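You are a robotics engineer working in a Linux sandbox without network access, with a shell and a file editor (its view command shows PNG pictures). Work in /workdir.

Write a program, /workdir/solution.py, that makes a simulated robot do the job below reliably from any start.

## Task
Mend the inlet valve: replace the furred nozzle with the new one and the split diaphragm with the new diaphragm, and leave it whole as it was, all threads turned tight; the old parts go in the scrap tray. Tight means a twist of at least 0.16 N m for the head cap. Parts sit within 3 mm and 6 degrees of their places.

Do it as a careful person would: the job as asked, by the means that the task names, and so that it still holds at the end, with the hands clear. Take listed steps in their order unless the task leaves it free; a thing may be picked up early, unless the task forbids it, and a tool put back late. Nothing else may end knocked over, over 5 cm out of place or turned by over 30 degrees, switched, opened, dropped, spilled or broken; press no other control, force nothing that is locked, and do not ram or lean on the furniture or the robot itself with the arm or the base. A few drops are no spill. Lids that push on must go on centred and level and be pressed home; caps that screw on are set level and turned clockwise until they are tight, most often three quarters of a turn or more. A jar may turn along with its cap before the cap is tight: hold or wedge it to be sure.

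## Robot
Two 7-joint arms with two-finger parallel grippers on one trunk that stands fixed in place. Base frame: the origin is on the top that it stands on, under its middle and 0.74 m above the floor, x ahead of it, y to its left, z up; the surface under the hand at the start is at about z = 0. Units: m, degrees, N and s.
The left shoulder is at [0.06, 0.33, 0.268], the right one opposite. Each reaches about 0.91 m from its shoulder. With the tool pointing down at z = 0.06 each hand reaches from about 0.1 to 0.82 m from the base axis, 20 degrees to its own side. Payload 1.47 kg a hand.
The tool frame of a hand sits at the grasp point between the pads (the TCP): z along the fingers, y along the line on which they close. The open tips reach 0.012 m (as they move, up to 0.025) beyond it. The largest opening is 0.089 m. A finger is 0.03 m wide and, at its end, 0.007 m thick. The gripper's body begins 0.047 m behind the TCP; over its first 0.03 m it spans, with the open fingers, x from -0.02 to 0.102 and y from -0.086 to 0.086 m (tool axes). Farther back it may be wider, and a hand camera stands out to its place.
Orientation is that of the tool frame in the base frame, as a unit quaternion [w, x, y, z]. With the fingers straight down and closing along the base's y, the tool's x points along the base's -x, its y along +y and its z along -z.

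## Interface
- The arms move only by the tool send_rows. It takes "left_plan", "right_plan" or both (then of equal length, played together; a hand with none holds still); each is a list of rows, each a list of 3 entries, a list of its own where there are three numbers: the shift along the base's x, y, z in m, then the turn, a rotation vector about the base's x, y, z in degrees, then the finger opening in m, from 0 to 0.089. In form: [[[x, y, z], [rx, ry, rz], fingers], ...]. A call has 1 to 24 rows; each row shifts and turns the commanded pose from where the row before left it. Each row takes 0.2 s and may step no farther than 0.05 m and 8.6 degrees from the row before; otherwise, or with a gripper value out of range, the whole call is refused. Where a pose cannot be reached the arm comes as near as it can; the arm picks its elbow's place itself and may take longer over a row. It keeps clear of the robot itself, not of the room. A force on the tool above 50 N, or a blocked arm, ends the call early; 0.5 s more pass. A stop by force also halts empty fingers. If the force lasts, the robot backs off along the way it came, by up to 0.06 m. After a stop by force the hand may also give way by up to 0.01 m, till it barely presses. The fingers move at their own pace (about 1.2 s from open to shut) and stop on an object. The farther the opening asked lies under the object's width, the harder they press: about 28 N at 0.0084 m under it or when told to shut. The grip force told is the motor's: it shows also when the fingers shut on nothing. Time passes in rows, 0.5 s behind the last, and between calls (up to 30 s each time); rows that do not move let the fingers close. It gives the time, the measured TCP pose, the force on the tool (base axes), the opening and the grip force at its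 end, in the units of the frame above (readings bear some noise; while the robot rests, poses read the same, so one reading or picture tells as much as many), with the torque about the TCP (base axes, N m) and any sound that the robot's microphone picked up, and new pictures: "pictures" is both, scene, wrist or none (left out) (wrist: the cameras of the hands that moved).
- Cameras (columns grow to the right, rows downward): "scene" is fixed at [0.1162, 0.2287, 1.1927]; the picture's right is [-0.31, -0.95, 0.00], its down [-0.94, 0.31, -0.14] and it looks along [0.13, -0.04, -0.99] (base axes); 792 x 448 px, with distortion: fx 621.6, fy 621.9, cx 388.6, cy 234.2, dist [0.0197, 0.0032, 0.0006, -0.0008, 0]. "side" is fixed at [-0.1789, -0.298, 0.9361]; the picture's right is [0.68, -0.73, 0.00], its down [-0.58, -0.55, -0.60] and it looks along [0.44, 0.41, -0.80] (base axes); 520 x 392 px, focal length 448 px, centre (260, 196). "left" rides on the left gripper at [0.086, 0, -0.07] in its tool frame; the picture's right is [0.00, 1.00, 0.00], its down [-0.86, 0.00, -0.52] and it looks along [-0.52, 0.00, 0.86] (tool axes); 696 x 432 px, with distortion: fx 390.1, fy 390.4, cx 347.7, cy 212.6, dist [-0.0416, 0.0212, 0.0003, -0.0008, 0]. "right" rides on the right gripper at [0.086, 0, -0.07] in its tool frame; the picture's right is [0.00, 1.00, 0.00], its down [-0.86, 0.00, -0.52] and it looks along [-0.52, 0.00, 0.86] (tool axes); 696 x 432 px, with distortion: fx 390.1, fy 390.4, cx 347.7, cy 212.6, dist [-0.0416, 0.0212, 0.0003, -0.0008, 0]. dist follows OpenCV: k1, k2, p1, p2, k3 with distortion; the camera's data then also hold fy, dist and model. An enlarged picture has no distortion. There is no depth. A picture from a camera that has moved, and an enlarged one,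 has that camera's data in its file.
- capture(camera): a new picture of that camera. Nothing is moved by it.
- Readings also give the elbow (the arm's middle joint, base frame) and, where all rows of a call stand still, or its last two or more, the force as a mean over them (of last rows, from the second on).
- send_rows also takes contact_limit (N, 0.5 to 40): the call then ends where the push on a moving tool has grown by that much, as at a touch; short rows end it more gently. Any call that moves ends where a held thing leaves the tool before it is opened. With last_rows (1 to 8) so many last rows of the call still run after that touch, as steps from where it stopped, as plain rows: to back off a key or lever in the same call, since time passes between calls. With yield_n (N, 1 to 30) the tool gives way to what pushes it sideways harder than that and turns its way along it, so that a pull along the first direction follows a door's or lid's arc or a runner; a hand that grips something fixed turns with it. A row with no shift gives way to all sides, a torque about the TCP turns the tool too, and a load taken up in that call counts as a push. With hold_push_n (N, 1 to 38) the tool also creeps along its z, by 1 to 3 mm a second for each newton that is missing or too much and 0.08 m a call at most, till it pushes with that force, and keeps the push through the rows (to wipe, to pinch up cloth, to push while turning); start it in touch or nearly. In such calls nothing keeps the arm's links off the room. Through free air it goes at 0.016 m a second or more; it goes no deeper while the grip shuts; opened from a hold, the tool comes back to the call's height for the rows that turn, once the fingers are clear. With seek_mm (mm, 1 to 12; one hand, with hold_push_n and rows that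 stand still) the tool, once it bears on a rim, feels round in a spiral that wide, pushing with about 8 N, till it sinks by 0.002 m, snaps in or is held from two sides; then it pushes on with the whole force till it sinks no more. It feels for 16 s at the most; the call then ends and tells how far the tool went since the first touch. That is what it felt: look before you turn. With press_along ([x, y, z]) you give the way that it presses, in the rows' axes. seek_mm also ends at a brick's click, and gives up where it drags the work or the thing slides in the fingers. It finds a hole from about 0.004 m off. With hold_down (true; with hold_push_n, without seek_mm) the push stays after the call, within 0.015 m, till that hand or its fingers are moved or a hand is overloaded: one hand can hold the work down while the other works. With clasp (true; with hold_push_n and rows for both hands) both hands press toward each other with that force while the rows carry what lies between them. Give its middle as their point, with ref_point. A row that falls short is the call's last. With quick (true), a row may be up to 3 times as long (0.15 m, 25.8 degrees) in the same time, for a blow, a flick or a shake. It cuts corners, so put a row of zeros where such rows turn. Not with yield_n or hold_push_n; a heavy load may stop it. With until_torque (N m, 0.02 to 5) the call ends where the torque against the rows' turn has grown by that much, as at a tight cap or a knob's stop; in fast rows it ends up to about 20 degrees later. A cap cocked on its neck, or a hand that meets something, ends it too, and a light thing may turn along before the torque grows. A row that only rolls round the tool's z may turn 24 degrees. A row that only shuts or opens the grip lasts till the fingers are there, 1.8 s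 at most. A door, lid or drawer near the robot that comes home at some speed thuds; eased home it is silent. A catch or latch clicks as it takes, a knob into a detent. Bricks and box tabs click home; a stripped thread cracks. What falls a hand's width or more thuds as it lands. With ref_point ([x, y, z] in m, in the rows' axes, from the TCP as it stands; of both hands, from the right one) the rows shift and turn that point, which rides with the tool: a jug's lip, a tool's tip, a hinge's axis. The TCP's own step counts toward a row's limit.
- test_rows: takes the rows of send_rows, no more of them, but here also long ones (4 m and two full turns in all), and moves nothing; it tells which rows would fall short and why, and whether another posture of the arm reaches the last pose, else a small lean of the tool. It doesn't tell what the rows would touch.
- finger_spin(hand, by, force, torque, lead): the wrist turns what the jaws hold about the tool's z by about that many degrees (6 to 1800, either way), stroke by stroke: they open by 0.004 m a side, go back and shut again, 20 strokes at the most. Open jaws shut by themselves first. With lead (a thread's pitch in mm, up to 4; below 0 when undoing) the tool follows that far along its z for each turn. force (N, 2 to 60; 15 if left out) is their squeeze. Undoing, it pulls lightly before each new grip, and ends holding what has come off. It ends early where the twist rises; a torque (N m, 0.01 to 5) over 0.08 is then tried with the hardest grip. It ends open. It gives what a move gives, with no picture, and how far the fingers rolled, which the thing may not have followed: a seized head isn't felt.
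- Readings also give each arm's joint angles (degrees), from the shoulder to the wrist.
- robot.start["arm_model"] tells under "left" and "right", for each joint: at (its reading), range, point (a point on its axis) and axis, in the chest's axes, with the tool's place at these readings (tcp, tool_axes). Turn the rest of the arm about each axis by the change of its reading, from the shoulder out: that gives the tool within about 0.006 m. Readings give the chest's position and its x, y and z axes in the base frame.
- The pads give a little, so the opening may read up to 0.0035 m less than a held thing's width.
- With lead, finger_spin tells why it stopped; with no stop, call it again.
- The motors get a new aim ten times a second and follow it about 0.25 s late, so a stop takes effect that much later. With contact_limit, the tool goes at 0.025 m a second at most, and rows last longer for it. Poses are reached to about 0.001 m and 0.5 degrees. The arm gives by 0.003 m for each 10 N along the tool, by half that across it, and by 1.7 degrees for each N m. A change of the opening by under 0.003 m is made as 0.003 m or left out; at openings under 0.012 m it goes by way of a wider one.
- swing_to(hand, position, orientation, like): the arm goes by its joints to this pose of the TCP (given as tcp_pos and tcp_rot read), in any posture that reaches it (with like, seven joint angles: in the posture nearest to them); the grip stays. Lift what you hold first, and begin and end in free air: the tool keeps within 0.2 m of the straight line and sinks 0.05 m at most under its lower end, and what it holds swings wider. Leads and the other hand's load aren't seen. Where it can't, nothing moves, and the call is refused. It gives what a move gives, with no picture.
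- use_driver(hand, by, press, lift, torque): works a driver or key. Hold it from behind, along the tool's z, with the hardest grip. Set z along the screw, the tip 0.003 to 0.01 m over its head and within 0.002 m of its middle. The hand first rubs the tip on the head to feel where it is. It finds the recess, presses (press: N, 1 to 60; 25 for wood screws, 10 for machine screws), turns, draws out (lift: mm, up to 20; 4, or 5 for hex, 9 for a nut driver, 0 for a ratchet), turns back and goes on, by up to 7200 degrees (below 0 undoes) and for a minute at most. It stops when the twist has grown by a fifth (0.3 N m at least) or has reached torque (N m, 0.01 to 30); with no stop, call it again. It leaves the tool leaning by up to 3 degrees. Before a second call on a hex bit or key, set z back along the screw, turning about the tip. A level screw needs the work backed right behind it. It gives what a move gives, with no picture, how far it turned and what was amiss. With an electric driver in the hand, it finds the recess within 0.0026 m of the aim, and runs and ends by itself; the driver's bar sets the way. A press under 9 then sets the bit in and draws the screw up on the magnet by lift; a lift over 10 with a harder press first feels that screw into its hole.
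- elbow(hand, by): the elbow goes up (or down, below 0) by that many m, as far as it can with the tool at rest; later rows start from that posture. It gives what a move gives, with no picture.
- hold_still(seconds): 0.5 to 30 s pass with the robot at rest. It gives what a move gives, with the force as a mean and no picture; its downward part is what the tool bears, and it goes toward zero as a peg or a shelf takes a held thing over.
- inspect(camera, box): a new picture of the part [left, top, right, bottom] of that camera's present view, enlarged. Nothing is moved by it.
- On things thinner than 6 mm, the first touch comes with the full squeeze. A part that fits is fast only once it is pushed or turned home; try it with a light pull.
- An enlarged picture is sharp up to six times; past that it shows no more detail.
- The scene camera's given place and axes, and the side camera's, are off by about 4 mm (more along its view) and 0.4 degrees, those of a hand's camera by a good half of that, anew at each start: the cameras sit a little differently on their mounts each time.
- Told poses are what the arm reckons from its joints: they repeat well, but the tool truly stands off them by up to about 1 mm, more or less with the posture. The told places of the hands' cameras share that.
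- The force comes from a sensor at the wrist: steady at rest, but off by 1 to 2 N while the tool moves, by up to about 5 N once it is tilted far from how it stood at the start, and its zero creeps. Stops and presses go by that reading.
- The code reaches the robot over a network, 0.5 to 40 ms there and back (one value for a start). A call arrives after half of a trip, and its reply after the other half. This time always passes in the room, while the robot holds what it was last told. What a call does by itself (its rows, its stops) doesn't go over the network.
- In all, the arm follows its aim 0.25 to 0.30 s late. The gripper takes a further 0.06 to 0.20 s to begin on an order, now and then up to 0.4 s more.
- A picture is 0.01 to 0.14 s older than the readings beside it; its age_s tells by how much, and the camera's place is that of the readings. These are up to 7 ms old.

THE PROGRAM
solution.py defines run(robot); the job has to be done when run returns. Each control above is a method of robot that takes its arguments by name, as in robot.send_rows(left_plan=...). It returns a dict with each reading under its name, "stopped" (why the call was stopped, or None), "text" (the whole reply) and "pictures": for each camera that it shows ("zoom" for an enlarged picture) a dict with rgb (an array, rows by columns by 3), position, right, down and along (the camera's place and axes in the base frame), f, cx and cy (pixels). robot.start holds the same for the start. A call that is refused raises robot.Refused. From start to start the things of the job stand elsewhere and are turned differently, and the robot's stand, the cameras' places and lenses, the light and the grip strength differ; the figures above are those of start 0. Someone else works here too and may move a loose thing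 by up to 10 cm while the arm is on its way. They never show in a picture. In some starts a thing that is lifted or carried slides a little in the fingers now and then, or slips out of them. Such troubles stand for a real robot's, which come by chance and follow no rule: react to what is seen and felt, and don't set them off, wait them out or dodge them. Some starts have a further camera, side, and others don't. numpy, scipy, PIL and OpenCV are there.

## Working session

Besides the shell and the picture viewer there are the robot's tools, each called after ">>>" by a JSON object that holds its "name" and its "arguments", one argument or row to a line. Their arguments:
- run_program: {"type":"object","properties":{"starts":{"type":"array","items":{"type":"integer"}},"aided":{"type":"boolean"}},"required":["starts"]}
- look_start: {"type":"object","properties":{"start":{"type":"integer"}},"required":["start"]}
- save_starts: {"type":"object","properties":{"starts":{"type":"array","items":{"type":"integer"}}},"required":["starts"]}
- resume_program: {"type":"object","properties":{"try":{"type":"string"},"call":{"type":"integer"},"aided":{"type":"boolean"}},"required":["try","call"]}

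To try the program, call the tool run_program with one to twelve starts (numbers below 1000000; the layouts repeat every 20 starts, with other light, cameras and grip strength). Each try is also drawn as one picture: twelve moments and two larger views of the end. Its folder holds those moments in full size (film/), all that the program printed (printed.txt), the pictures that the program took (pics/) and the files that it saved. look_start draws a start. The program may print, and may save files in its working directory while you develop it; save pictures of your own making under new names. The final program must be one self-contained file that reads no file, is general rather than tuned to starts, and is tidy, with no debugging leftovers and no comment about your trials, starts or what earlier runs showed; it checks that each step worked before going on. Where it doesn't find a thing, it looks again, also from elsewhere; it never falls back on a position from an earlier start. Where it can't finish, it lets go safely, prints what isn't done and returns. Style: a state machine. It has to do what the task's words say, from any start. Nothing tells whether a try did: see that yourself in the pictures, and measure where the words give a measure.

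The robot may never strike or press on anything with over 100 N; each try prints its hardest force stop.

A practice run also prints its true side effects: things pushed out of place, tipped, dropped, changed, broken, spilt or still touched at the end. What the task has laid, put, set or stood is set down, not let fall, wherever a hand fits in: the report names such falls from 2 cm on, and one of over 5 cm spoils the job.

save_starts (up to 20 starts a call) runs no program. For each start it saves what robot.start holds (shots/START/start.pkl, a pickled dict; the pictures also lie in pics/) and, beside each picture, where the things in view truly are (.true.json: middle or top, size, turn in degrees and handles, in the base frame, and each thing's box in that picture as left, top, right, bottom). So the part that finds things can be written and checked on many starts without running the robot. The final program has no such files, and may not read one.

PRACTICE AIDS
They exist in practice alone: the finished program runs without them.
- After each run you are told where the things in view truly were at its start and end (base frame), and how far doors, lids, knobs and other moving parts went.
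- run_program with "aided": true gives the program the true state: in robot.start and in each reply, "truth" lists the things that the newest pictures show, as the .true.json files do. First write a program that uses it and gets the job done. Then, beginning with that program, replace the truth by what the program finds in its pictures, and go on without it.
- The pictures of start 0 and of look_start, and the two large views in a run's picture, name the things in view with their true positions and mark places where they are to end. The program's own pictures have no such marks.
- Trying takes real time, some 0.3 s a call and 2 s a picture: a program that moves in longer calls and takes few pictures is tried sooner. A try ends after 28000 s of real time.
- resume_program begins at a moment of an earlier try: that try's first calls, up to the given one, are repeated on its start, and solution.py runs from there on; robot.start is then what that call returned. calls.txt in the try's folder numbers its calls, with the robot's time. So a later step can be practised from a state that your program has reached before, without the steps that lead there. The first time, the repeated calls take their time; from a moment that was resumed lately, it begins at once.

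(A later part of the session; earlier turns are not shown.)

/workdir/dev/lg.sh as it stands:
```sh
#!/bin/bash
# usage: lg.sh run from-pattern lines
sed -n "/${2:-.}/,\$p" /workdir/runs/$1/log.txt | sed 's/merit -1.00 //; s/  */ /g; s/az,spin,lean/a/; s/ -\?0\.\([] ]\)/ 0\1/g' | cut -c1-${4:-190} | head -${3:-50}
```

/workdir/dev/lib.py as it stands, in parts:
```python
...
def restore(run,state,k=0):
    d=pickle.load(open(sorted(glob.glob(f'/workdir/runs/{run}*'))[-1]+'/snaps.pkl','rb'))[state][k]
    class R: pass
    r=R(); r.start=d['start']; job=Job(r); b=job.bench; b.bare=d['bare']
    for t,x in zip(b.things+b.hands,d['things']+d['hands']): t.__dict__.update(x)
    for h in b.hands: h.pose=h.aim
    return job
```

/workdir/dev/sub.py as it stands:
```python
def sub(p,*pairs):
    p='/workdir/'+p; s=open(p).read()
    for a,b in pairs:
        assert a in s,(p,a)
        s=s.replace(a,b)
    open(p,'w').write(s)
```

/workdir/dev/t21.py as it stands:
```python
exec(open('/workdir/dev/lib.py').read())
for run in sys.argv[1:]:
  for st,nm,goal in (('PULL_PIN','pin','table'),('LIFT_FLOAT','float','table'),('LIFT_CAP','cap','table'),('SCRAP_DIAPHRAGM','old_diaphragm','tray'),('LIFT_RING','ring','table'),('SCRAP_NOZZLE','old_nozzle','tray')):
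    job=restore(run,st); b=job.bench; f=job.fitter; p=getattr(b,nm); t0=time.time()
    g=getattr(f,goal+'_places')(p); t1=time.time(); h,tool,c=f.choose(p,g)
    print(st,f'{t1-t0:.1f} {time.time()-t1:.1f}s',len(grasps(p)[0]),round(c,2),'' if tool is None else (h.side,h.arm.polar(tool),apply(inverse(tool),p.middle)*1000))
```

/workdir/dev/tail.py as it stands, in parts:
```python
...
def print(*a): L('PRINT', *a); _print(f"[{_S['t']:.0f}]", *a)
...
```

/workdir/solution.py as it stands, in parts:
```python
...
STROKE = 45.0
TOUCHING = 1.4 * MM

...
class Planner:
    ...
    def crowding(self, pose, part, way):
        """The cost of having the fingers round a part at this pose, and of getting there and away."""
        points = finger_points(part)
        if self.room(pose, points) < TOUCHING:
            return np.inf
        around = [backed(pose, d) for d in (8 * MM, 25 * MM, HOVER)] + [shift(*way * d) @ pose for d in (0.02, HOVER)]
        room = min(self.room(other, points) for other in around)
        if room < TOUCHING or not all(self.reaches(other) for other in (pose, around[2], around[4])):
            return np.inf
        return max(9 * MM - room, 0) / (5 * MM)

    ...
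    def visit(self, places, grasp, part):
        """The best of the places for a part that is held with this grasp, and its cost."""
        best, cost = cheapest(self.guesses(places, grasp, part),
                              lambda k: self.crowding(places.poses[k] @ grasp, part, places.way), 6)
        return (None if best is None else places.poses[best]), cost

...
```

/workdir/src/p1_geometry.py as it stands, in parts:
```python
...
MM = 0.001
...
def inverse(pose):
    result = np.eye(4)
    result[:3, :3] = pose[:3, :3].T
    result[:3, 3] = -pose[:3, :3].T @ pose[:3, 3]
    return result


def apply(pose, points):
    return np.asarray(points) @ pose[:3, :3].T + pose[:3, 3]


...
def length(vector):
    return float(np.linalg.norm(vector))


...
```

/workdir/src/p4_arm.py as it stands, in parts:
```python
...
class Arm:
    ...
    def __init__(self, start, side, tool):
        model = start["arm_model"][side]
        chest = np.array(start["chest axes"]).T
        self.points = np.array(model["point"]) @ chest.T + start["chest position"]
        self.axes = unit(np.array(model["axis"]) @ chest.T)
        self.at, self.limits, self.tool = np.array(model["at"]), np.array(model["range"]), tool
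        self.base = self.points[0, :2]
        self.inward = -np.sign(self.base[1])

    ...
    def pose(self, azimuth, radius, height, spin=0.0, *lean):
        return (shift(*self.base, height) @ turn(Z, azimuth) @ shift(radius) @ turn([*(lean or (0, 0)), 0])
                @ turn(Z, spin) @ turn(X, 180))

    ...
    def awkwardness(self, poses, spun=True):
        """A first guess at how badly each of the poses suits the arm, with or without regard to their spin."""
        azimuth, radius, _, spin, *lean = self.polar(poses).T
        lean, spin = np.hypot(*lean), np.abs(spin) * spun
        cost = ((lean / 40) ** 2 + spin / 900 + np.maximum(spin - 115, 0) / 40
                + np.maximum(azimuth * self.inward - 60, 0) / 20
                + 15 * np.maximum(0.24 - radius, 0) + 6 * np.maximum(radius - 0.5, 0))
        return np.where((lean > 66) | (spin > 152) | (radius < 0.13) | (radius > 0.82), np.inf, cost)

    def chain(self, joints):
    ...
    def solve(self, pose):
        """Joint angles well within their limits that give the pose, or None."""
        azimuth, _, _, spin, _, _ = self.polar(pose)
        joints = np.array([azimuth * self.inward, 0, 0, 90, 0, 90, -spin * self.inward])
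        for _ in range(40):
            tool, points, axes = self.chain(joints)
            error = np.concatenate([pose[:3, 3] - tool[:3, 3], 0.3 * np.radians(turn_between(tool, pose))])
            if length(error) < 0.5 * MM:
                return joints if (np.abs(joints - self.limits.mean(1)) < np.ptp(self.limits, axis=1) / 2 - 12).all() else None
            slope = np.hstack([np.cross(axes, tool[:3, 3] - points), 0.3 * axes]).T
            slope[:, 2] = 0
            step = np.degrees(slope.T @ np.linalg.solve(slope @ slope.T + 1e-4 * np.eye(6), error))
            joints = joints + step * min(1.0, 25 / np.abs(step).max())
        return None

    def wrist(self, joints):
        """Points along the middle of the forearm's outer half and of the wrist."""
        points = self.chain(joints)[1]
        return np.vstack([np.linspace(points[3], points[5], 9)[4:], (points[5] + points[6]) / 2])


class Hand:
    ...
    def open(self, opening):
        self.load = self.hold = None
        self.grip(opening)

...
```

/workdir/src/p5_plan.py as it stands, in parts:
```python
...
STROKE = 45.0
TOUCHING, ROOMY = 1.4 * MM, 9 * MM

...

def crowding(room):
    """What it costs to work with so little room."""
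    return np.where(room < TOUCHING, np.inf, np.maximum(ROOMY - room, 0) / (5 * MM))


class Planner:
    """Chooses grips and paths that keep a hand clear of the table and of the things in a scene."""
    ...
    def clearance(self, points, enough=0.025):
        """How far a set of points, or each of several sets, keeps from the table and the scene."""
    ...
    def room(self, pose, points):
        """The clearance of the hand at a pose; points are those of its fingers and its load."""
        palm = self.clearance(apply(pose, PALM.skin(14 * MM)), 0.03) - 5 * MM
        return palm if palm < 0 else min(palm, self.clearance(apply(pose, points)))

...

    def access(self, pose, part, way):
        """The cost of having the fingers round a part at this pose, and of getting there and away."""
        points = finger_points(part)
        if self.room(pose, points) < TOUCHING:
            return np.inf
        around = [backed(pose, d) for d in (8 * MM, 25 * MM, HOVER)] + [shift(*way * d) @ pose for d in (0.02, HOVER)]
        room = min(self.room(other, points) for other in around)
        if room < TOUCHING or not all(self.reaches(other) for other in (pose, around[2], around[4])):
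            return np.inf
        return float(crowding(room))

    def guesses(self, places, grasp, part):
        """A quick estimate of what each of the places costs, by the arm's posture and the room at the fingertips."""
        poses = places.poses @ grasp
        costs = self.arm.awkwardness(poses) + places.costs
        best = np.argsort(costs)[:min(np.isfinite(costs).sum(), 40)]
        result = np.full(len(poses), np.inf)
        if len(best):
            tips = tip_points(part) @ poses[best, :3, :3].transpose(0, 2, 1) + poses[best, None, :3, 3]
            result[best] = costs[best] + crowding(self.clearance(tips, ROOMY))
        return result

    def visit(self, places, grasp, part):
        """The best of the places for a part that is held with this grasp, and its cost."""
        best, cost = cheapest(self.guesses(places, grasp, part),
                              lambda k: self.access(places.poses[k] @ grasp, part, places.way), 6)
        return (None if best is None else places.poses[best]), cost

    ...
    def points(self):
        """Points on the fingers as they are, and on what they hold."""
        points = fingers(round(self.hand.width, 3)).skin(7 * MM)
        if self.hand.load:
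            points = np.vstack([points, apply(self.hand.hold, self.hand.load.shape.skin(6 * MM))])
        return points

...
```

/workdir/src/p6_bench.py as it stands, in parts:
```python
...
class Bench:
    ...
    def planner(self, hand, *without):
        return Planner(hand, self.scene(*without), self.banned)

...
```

```bash
cd /workdir && cat > dev/t22.py <<'E'
exec(open('/workdir/dev/lib.py').read())
job=restore('016_start24','SCRAP_DIAPHRAGM'); b=job.bench; arm=b.hands[0].arm
print(arm.limits.T)
lim=arm.limits.copy(); arm.limits=lim*10+[-1000,1000]
for lean in (0,15,30,-15,-30,-45):
  for z in (0.03,0.09,0.2):
    row=[]
    for r in (0.13,0.16,0.19,0.22,0.25,0.3,0.5,0.6,0.7):
        j=arm.solve(arm.pose(0,r,z,0,0,lean))
        if j is None: row.append('   --   '); continue
        m=np.minimum(j-lim[:,0],lim[:,1]-j); row.append(f'j{m.argmin()}:{m.min():4.0f} ')
    print(f'{lean:4d} {z:.2f}',*row)
pl=b.planner(b.hands[0])
for r in (0.16,0.19,0.22,0.25):
    j=arm.solve(arm.pose(-30,r,0.03)); print(r,j,pl.clearance(arm.wrist(j),0.2))
E
python3 dev/t22.py | head -40 | cut -c1-170
```

```text
[[-175. -116. -175.   -3. -175.  -95. -175.]
 [ 175.  118.  175.  181.  175.  178.  175.]]
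   0 0.03 j3: -20  j3: -10  j3:  -4  j3:   2  j3:   8  j3:  17  j3:  59  j1:  79  j1:  56 
   0 0.09 j3: -10  j3:  -5  j3:  -0  j3:   5  j3:  10  j3:  19  j3:  61  j1:  85  j3:  55 
   0 0.20 j3:  10  j3:  12  j3:  15  j3:  18  j3:  22  j3:  30  j3:  68  j3:  89  j3:  30 
  15 0.03 j3:  -2  j3:   3  j3:   9  j3:  15  j3:  21  j3:  31  j3:  76  j1:  67     --   
  15 0.09 j3:   2  j3:   7  j3:  12  j3:  18  j3:  23  j3:  33  j3:  78  j1:  71     --   
  15 0.20 j3:  18  j3:  21  j3:  25  j3:  29  j3:  34  j3:  42  j3:  86  j3:  60     --   
  30 0.03 j3:  10  j3:  16  j3:  22  j3:  28  j3:  34  j3:  44  j1:  73     --       --   
  30 0.09 j3:  13  j3:  18  j3:  24  j3:  30  j3:  36  j3:  46  j1:  78     --       --   
  30 0.20 j3:  25  j3:  29  j3:  34  j3:  39  j3:  44  j3:  54  j5:  76     --       --   
 -15 0.03    --       --    j3: -19  j3: -10  j3:  -4  j3:   6  j3:  46  j3:  69  j1:  69 
 -15 0.09    --       --    j3: -15  j3:  -9  j3:  -3  j3:   7  j3:  46  j3:  69  j1:  75 
 -15 0.20 j3:   3  j3:   4  j3:   5  j3:   7  j3:  10  j3:  17  j3:  52  j3:  75  j3:  78 
 -30 0.03 j3: -34  j3: -29  j3: -28  j3: -30  j3: -10  j3:  -1  j3:  36  j3:  57  j1:  73 
 -30 0.09 j1:-139     --       --       --    j3: -17  j3:  -5  j3:  35  j3:  56  j1:  80 
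 -30 0.20 j1: -29  j1: -19  j3:  -5  j3:  -4  j3:  -2  j3:   4  j3:  38  j3:  59  j3:  85 
 -45 0.03 j3: -48  j3: -44  j3: -42  j3: -41  j5:  -7  j3:   1  j3:  32  j3:  51  j1:  70 
 -45 0.09 j1:-123  j3: -35  j3: -30  j3: -26  j3: -27  j3:  -9  j3:  28  j3:  48  j3:  72 
 -45 0.20 j1: -66  j1: -69  j1: -72  j1: -76  j1: -29  j3:  -9  j3:  28  j3:  48  j3:  72 
0.16 [-29.96 -49.85   0.   191.41  -0.05  38.42   0.1 ] -0.002639101655717381
0.19 [-29.97 -33.15   0.   184.96  -0.07  28.17   0.11] 0.0136579926223347
0.22 [-29.98 -23.     0.   179.02  -0.08  23.95   0.11] 0.042871913964713244
0.25 [-29.98 -15.48   0.   173.22  -0.08  22.24   0.11] 0.07151471279150325
```

```bash
cd /workdir && cat > dev/t22.py <<'E'
exec(open('/workdir/dev/lib.py').read())
job=restore('016_start24','SCRAP_DIAPHRAGM'); b=job.bench; arm=b.hands[0].arm
print(arm.points*1000, apply(inverse(arm.tool),arm.points)[4:]*1000)
lim=arm.limits.copy(); arm.limits=lim*10+[-1000,1000]
rng=np.random.default_rng(0); rows=[]
for i in range(1500):
    P=arm.pose(0,rng.uniform(.1,.85),rng.uniform(.02,.25),rng.uniform(-100,100),*rng.uniform(-45,45,2))
    j=arm.solve(P); m=-99 if j is None else np.minimum(j-lim[:,0],lim[:,1]-j).min()
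    w=apply(P,[0,0,apply(inverse(arm.tool),arm.points[5])[2]]); sh=np.r_[arm.base,arm.points[1,2]]
    rows.append((length(w-sh),m,length((w-sh)[:2])))
rows=np.array(rows)
for lo in np.arange(0.06,0.9,0.02):
    s=rows[(rows[:,0]>=lo)&(rows[:,0]<lo+.02)]
    if len(s): print(f'{lo:.2f}',len(s),np.percentile(s[:,1],[0,10,50,90,100]).round())
E
python3 dev/t22.py | head -60 | cut -c1-170
```

```text
[[  60.  -330.   267.9]
 [  60.  -330.   267.9]
 [  50.  -255.4  551.1]
 [  91.9 -285.5  560.5]
 [ 358.4 -454.3  714.9]
 [ 358.4 -454.3  714.9]
 [ 420.6 -497.9  617.8]] [[  62.1   43.4 -246.7]
 [  62.1   43.4 -246.7]
 [  -0.1   -0.2 -149.6]]
0.06 6 [-99. -99. -42. -31. -27.]
0.08 7 [-99. -99. -99. -27. -23.]
0.10 9 [-99. -99. -99. -11.  -4.]
0.12 22 [-99. -35. -12.  -6.   1.]
0.14 23 [-26. -12.  -7.   2.   6.]
0.16 30 [-39.  -8.  -3.   3.  10.]
0.18 23 [-10.  -2.   0.   7.  12.]
0.20 38 [-45.   1.   5.   9.  24.]
0.22 40 [ 4.  6.  8. 14. 20.]
0.24 42 [-32.   8.  13.  18.  30.]
0.26 38 [11. 13. 16. 21. 23.]
0.28 46 [16. 18. 20. 26. 28.]
0.30 28 [-5. 20. 24. 29. 32.]
0.32 41 [ 3. 25. 28. 35. 38.]
0.34 40 [27. 29. 32. 36. 48.]
0.36 59 [-22.  31.  36.  41.  49.]
0.38 39 [-14.  35.  38.  45.  54.]
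0.40 41 [-99.  40.  45.  48.  52.]
0.42 35 [41. 44. 48. 51. 57.]
0.44 41 [25. 48. 52. 56. 59.]
0.46 46 [-12.  51.  56.  61.  66.]
0.48 48 [ 9. 57. 60. 65. 69.]
0.50 54 [23. 60. 65. 69. 74.]
0.52 44 [36. 50. 70. 74. 79.]
0.54 37 [-99.  70.  75.  79.  81.]
0.56 37 [28. 68. 79. 83. 85.]
0.58 38 [37. 67. 78. 86. 89.]
0.60 41 [42. 70. 77. 86. 92.]
0.62 43 [45. 64. 74. 87. 89.]
0.64 43 [51. 64. 69. 76. 79.]
0.66 36 [52. 57. 65. 72. 76.]
0.68 47 [28. 44. 54. 64. 66.]
0.70 36 [-99. -99.  43.  54.  57.]
0.72 36 [-99. -99. -99. -32.  39.]
0.74 34 [-99. -99. -99. -99. -99.]
0.76 30 [-99. -99. -99. -99. -99.]
0.78 34 [-99. -99. -99. -99. -99.]
0.80 25 [-99. -99. -99. -99. -99.]
0.82 28 [-99. -99. -99. -99. -99.]
0.84 17 [-99. -99. -99. -99. -99.]
0.86 21 [-99. -99. -99. -99. -99.]
0.88 15 [-99. -99. -99. -99. -99.]
```

```bash
cd /workdir && python3 - <<'E'
exec(open('dev/sub.py').read())
sub('src/p5_plan.py',
('''        """A quick estimate of what each of the places costs, by the arm's posture and the room at the fingertips."""''',
'''        """A quick estimate of what each of the places costs, which rules out those where the fingertips touch."""'''),
('costs[best] + crowding(self.clearance(tips, ROOMY))','np.where(self.clearance(tips, 2 * TOUCHING) < TOUCHING, np.inf, costs[best])'),
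('return float(crowding(room))','return max(9 * MM - room, 0) / (5 * MM)'),
('TOUCHING, ROOMY = 1.4 * MM, 9 * MM','TOUCHING = 1.4 * MM'),
('''def crowding(room):
    """What it costs to work with so little room."""
    return np.where(room < TOUCHING, np.inf, np.maximum(ROOMY - room, 0) / (5 * MM))


''',''),
('self.access(','self.crowding('),('def access(','def crowding('),
(', 40)]',', 72)]'),
)
sub('src/p4_arm.py',
('''        cost = ((lean / 40) ** 2 + spin / 900 + np.maximum(spin - 115, 0) / 40
                + np.maximum(azimuth * self.inward - 60, 0) / 20
                + 15 * np.maximum(0.24 - radius, 0) + 6 * np.maximum(radius - 0.5, 0))
        return np.where((lean > 66) | (spin > 152) | (radius < 0.13) | (radius > 0.82), np.inf, cost)
''','''        stretch = np.linalg.norm(poses[..., :3, 3] - self.hand_length * poses[..., :3, 2] - self.points[0], axis=-1).T
        cost = ((lean / 40) ** 2 + spin / 900 + np.maximum(spin - 115, 0) / 40
                + np.maximum(azimuth * self.inward - 60, 0) / 20
                + 15 * np.maximum(0.3 - stretch, 0) + 6 * np.maximum(stretch - 0.52, 0))
        return np.where((lean > 66) | (spin > 152) | (radius < 0.13) | (stretch < 0.26) | (stretch > 0.7), np.inf, cost)
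'''),
('''        self.base = self.points[0, :2]
''','''        self.base, self.hand_length = self.points[0, :2], -apply(inverse(tool), self.points[5])[2]
'''),
('''                return joints if (np.abs(joints - self.limits.mean(1)) < np.ptp(self.limits, axis=1) / 2 - 12).all() else None
''','''                within = (joints > self.limits[:, 0] + 9) & (joints < self.limits[:, 1] - 9)
                return joints if within.all() else None
'''))
E
python3 dev/t21.py 016_start24 016_start25
```

```text
PULL_PIN 0.3 3.2s 2345 2.05 ('right', array([ 39.16,   0.31,   0.2 , -39.93,  -0.  ,   0.  ]), array([26. ,  0. , 20.5]))
LIFT_FLOAT 0.2 0.1s 107 0.72 ('right', array([21.9 ,  0.29,  0.15, 67.33, -0.  ,  0.  ]), array([49.  , -0.  ,  6.24]))
LIFT_CAP 0.4 6.0s 2431 1.5 ('right', array([43.32,  0.37,  0.15,  1.68, -0.  ,  0.  ]), array([0.  , 0.  , 2.16]))
SCRAP_DIAPHRAGM 0.0 1.2s 99 0.74 ('right', array([43.35,  0.38,  0.17,  1.65, -0.  ,  0.  ]), array([-6.  ,  0.  , 23.41]))
LIFT_RING 0.1 2.8s 2546 1.07 ('right', array([43.36,  0.37,  0.15,  1.64, -0.  ,  0.  ]), array([ 0.  ,  0.  , 19.38]))
SCRAP_NOZZLE 0.0 1.6s 2078 1.68 ('right', array([43.47,  0.38,  0.15,  1.53, -0.4 , 14.99]), array([ 1.04,  0.  , 27.28]))
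PULL_PIN 0.3 2.9s 2345 1.97 ('left', array([-41.67,   0.32,   0.2 ,  41.43,  -0.  ,   0.  ]), array([26. ,  0. , 20.5]))
LIFT_FLOAT 0.1 0.1s 107 1.41 ('left', array([-48.21,   0.4 ,   0.15, 137.98,  -0.  ,  -0.  ]), array([49.  ,  0.  ,  6.24]))
LIFT_CAP 0.4 9.8s 2431 1.4 ('left', array([-29.72,   0.31,   0.15, -15.28,   0.  ,   0.  ]), array([-0.  ,  0.  ,  2.16]))
SCRAP_DIAPHRAGM 0.0 1.1s 99 0.52 ('left', array([-29.77,   0.31,   0.17,  -0.23,   0.  ,   0.  ]), array([ 0.  ,  0.  , 23.41]))
LIFT_RING 0.2 2.2s 2546 0.73 ('left', array([-29.77,   0.31,   0.15, -15.23,   0.  ,   0.  ]), array([ 0.  ,  0.  , 19.38]))
SCRAP_NOZZLE 0.0 1.4s 2078 1.53 ('left', array([-29.8 ,   0.31,   0.15, -15.2 ,   0.  ,   0.  ]), array([-0.  ,  0.  , 25.91]))
```

```bash
cd /workdir && dev/lg.sh 015_start4 "== FIT_NOZZLE" 80 200; cat runs/015_start4/printed.txt | tail -5; ls runs/015_start4
```

```text
 469.5 c234 213s == FIT_NOZZLE
 469.5 c234 224s choose new nozzle cost 0.35 right p=[ 454.4 -153.3 39.4] a=[24. 6. 0 0.] hold [ 0 0. 25.9] pitch 0
 485.1 c238 224s sight_part new nozzle #61 sup 0.79 share 1.00 merit 0.79 moved [-0.1 -0.6 0 0. 0 0. ] err [ 0.3 -0.8 -0.5] tilt 0/0 yaw -29.7|0/-139.0
 490.0 c241 224s closed new nozzle w=15.5 F=[ 0 -0.5 0.2]
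 491.2 c242 224s place right p=[330.4 -75.2 152.4] a=[43. 1. 0 -0.]
 495.2 c246 224s sight_seat new nozzle #62 sup 0.76 share 0.96 moved [ 0 -0.2 0 0. 0 0. ] valve err [ 0.4 -0.4] yaw -0.08
 495.2 c247 224s sight_load new nozzle #63 sup 0.60 share 0.89 moved [-0.2 0.1 -1.5 0 -3.5 0 ] err [ 0.8 -0.9 2. ] tilt 3/0 yaw -15.1|43/-124.0 | before err [ 0.8 -0.6 0.5] tilt 0/0 yaw -15.0|-64/-124
 499.6 c250 224s feel True left [ 0.2 0.2 14.8] F [-0.6 -0.4 0.3] right p=[329.6 -76. 162.7] a=[43. 1. 0 -3.]
 502.8 c253 224s feel True left [-0.1 0.2 16.4] F [-0.5 -0.4 0.2] right p=[330.8 -76. 164.3] a=[43. 2. 0 -3.]
 505.5 c256 224s feel True left [ 0.6 -0.1 16.6] F [-0.3 -0.3 0.1] right p=[330. -74.8 164.5] a=[43. 1. 0 -4.]
 511.0 c259 224s feel True left [ 0.5 0 5.3] F [ 0.6 -0.1 0.5] right p=[328.4 -76.2 153.2] a=[43. 1. 0 -4.]
 517.1 c262 224s feel True left [-0.2 0.6 5. ] F [0.7 1. 0.6] right p=[329.2 -77.1 152.9] a=[43. 1. 0 -3.]
 520.8 c265 224s feel True left [-0.3 -0.5 16.7] F [-0.7 0 0.1] right p=[331.9 -76.7 164.6] a=[43. 2. 0 -3.]
 523.5 c268 225s feel True left [-0.5 -0.4 17.3] F [-0.4 -0.2 0.1] right p=[330.9 -74.6 165.2] a=[43. 1. 0 -4.]
 526.4 c271 225s feel True left [-0. 0.2 17.3] F [-0.1 -0.6 0.3] right p=[329.4 -73.2 165.2] a=[44. 1. 0 -4.]
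 529.3 c274 225s feel True left [ 0.7 -0.3 16.4] F [-0.5 -0.6 0.7] right p=[328.2 -74.5 164.3] a=[44. 1. 0 -4.]
 532.5 c277 225s feel True left [ 0.5 0.5 16.8] F [ 1.9 -1. 1.1] right p=[327.1 -75.7 164.7] a=[44. 1. 0 -3.]
 536.8 c281 225s feel True left [-0.3 0.1 16.1] F [2.1 0.9 1.1] right p=[327.2 -78. 164. ] a=[43. 2. 0 -4.]
 539.9 c284 225s feel True left [-0.3 0.5 16.6] F [-0.3 1.1 1. ] right p=[329.1 -78.5 164.5] a=[43. 2. 0 -3.]
 542.8 c287 225s feel True left [-0.4 -0.5 17. ] F [-0.5 0.6 0.3] right p=[331. -78.6 164.9] a=[43. 2. 0 -4.]
 543.6 c288 225s last fit #63 sup 0.60 share 0.89 moved [-0.2 0.1 -1.5 0 -3.5 0 ]
 543.6 c288 225s PRINT Could not fit the new nozzle: the new nozzle does not go into its seat.
 543.6 c288 225s place right p=[411.3 55. 37.9] a=[48. 12. 1. -3.]
 547.3 c292 225s sight_load new nozzle #64 sup 0.66 share 0.90 moved [-0.2 0 0.3 0 0. 0 ] err [ 0.4 -0.8 1.7] tilt 0/4 yaw -0.2|-11/-110.0 | before err [ 0.4 -0.8 1.7] tilt 0/4 yaw -0.2|-11/-110.0
 551.6 c294 225s feel True left [ 0.2 -0.5 5.7] F [-0.1 0.1 0.5] right p=[411.5 54.5 39.6] a=[48. 12. 1. -3.]
 555.3 c298 225s sight_part new nozzle #65 sup 0.84 share 1.00 merit 0.84 moved [0.5 0 0. 0 0. 0 ] err [ 0.5 -1. -0.5] tilt 0/0 yaw 0.0|0/-110.0
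 555.3 c298 225s == FIT_NOZZLE
 555.3 c298 232s choose new nozzle cost 0.49 right p=[412.5 56. 39.4] a=[48. -3. 0 0.] hold [ 0 0. 25.9] pitch 0
 564.8 c302 233s sight_part new nozzle #66 sup 0.79 share 1.00 merit 0.79 moved [-0.1 0 0. 0 0. 0 ] err [ 0.5 -1. -0.5] tilt 0/0 yaw 0.0|0/-110.0
 569.7 c305 233s closed new nozzle w=16.0 F=[-0.1 0 0.3]
 570.8 c306 233s place right p=[330.4 -75.4 152.4] a=[43. 2. 0 -0.]
 575.0 c310 233s sight_seat new nozzle #67 sup 0.77 share 0.96 moved [-0.1 0.2 0 0. 0 0. ] valve err [ 0.3 -0.2] yaw -0.08
 575.0 c311 233s sight_load new nozzle #68 sup 0.64 share 0.94 moved [-0.2 0.2 -1.3 0 -3.3 0 ] err [ 0 -0.9 0.8] tilt 3/0 yaw 0.3|40/-110.0 | before err [ 0 -0.7 -0.5] tilt 0/0 yaw 0.3|-23/-110.0
 579.5 c314 233s feel True left [-0.1 -0.2 14.3] F [-0.5 -0.8 0.5] right p=[329.2 -76.1 162.3] a=[43. 2. 0 -3.]
 582.6 c317 233s feel True left [-0.4 0.6 15.9] F [-0.8 -0.3 0.5] right p=[330.4 -75.3 163.9] a=[43. 2. 0 -3.]
 585.6 c320 233s feel True left [ 0.3 -0.1 16.8] F [-0.5 -0.9 0.3] right p=[329.6 -74.5 164.8] a=[43. 2. 0 -3.]
 589.0 c323 233s feel True left [ 0.2 -0.6 14.2] F [ 0.3 -0.6 -0.2] right p=[328. -76.5 162.2] a=[43. 1. 0 -3.]
 594.4 c326 233s feel True left [-0.4 0.7 4.6] F [-0.3 -0.1 0.5] right p=[328.9 -76.7 152.6] a=[43. 2. 0 -3.]
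 598.3 c330 233s sight_seat new nozzle #69 sup 0.51 share 1.00 moved [0.3 0.1 0 0. 0 0. ] valve err [ 0.5 -0.1] yaw -0.08
 598.3 c331 233s seated new nozzle #70 sup 0.81 share 0.70 merit 0.81 moved [-0.7 -0.8 0 0. 0 0. ] err [ 0.5 -0.1 -0.5] tilt 0/0 yaw -0.0|0/-110.0
 598.3 c331 233s == FIT_RING
 598.3 c331 234s choose seat ring cost 0.03 right p=[ 369.9 -595.3 30.4] a=[-41. -4. 0 0.] hold [-0. 0 19.4] pitch 0
 607.0 c336 235s sight_part seat ring #71 sup 0.88 share 1.00 merit 0.77 moved [-0.1 -0.3 0 0. 0 -0. ] err [-1.3 -0.6 0 ] tilt 0/0 yaw -90.0|0/180.0
 612.0 c339 235s closed seat ring w=38.9 F=[-0.5 -0.1 0.1]
 613.1 c340 235s place right p=[330.6 -75.2 152.4] a=[43. 2. 0 0.]
 621.0 c345 235s sight_seat seat ring #72 sup 0.62 share 0.91 moved [-0.2 -0.3 0 0. 0 0. ] valve err [ 0.3 -0.5] yaw -0.08
 621.0 c346 235s sight_load seat ring #73 sup 0.69 share 1.00 moved [-0.2 0.1 0 0. 0.2 0 ] err [ 0.9 -0.8 0.1] tilt 0/0 yaw -0.2|167/-90.0 | before err [ 0.9 -0.8 0.1] tilt 0/0 yaw -0.2|167/-90.0
 629.3 c349 235s feel True left [ 0.5 -0.1 3.6] F [-0.3 -0.3 0.7] right p=[330.9 -75.6 153. ] a=[43. 2. 0 -0.]
 633.0 c353 236s sight_seat seat ring #74 sup 0.72 share 0.94 moved [ 0.4 -0.3 0 0. 0 0. ] valve err [ 0.7 -0.8] yaw -0.08
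 633.0 c354 236s seated seat ring #75 sup 0.88 share 0.93 merit 0.82 moved [ 0 -0. 0 0. 0 0.] err [ 0.7 -0.8 0 ] tilt 0/0 yaw -0.0|0/-90.0
 633.0 c354 236s == FIT_DIAPHRAGM
 633.0 c354 237s choose new diaphragm cost 0.57 right p=[386.2 152.6 29.9] a=[56. 4. 0 0.] hold [ 0 0. 23.4] pitch 0
 638.7 c358 237s sight_part new diaphragm #76 sup 0.88 share 1.00 merit 0.88 moved [ 0.5 -0.1 0 0. 0 0. ] err [ 0.7 -0.4 -0.5] tilt 0/0 yaw 165.5|0/53.0
 643.6 c361 237s closed new diaphragm w=10.5 F=[-0.3 -0.4 0.3]
 644.8 c362 237s place right p=[330.8 -75.8 170.9] a=[43. 1. 0 -0.]
 649.4 c366 237s sight_seat new diaphragm #77 sup 0.89 share 0.93 moved [ 0.1 0 0. 0 0. 0 ] valve err [ 0.8 -0.9] yaw -0.08
 649.4 c367 237s sight_load new diaphragm #78 sup 0.35 share 0.57 moved [-0. 0 0.2 0 9.5 0 ] err [ 0.5 -0.4 -0.2] tilt 10/1 yaw 150.3|-134/38.0 | before err [ 0.5 -0.4 0 ] tilt 0/1 yaw 150.5|-57/38.0
 654.2 c370 237s feel True left [ 0 -0.1 4.5] F [-0.2 -0.7 0.3] right p=[333.7 -73.1 172.3] a=[43. 2. 0 9.]
 658.1 c374 238s sight_seat new diaphragm #79 sup 0.83 share 0.99 moved [0.3 0.2 0 0. 0 0. ] valve err [ 1.2 -0.6] yaw -0.08
 658.1 c375 238s seated new diaphragm #80 sup 0.75 share 0.85 merit 0.75 moved [-0.1 -0.1 0 0. 0 0. ] err [ 1.2 -0.6 -0.5] tilt 0/0 yaw 150.0|0/36.0
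 658.1 c375 238s == FIT_CAP
 658.1 c375 242s choose head cap cost 0.74 right p=[ 457.3 -488.5 31.9] a=[-22. 7. 0 0.] hold [0. 0 2.9] pitch 0
 668.4 c379 242s sight_part head cap #81 sup 0.47 share 1.00 merit 0.47 moved [ 1.8 -1.4 0 0. 0 -0. ] err [ 0.2 -1. 0 ] tilt 0/0 yaw -60.0|0/-144.0
 673.3 c382 242s closed head cap w=50.8 F=[-0.6 -0.5 0.4]
 674.5 c383 242s place right p=[331.2 -75.6 154.3] a=[43. 2. 0 0.]
 681.0 c387 242s sight_seat head cap #82 sup 0.84 share 0.86 moved [-0.3 0.3 0 0. 0 0. ] valve err [ 0.8 -0.3] yaw -0.08
 681.0 c388 243s sight_load head cap #83 sup 0.56 share 0.92 moved [ 0.2 -0.2 0 0. 1.4 0 ] err [ 0.4 -0.3 0.5] tilt 0/0 yaw -0.2|-75/-84.0 | before err [ 0.4 -0.3 0.5] tilt 0/0 yaw -0.2|-75/-84.0
 692.4 c392 243s feel True left [-0.3 0.4 3.3] F [-0.2 -0.4 0.2] right p=[330.6 -74.9 154.6] a=[43. 1. 0 -0.]
 696.1 c396 243s sight_seat head cap #84 sup 0.34 share 1.00 moved [-1.9 -1.2 0 0. 0 0. ] valve err [-1. -1.6] yaw -0.08
 696.1 c397 243s seated head cap #85 sup 0.39 share 1.00 merit 0.35 moved [-0.1 -0.1 0 0. 0 0. ] err [-1. -1.6 0.4] tilt 0/0 yaw -0.0|0/-84.0
 696.1 c397 243s == TIGHTEN_CAP
 700.1 c401 244s sight_seat head cap #86 sup 0.36 share 1.00 moved [ 1.1 -0.1 0 0. 0 0. ] valve err [ 0 -1.7] yaw -0.08
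 706.8 c406 244s closed head cap w=50.8 F=[2.1 0.7 0.1]
 713.6 c410 244s twist -45 -48 False T=0.050 F=[-2.9 2.7 2.4] z=121.8
 715.3 c412 244s twist -48 -51 False T=0.040 F=[-2.9 2.9 2.3] z=121.7
 717.1 c414 244s twist -51 -54 False T=0.050 F=[-3.1 2.8 2.4] z=121.7
 719.1 c416 245s twist -54 -57 False T=0.040 F=[-2.8 2.3 2.3] z=121.7
 861.1 c505 245s STOP stopped in row 16 (right hand): the torque grew by the amount asked; the commanded pose is now the measured one
 861.1 c505 245s twist 45 -45 True T=-0.120 F=[-0.2 0.7 0 ] z=112.6
 863.1 c507 245s twist -12 -15 False T=0.170 F=[-0.5 0.4 -0.1] z=112.5
[544] Could not fit the new nozzle: the new nozzle does not go into its seat.
[954] The valve is mended.
calls.txt
film
film.png
fits.pkl
keys.pkl
log.txt
pics
printed.txt
solution.py
```

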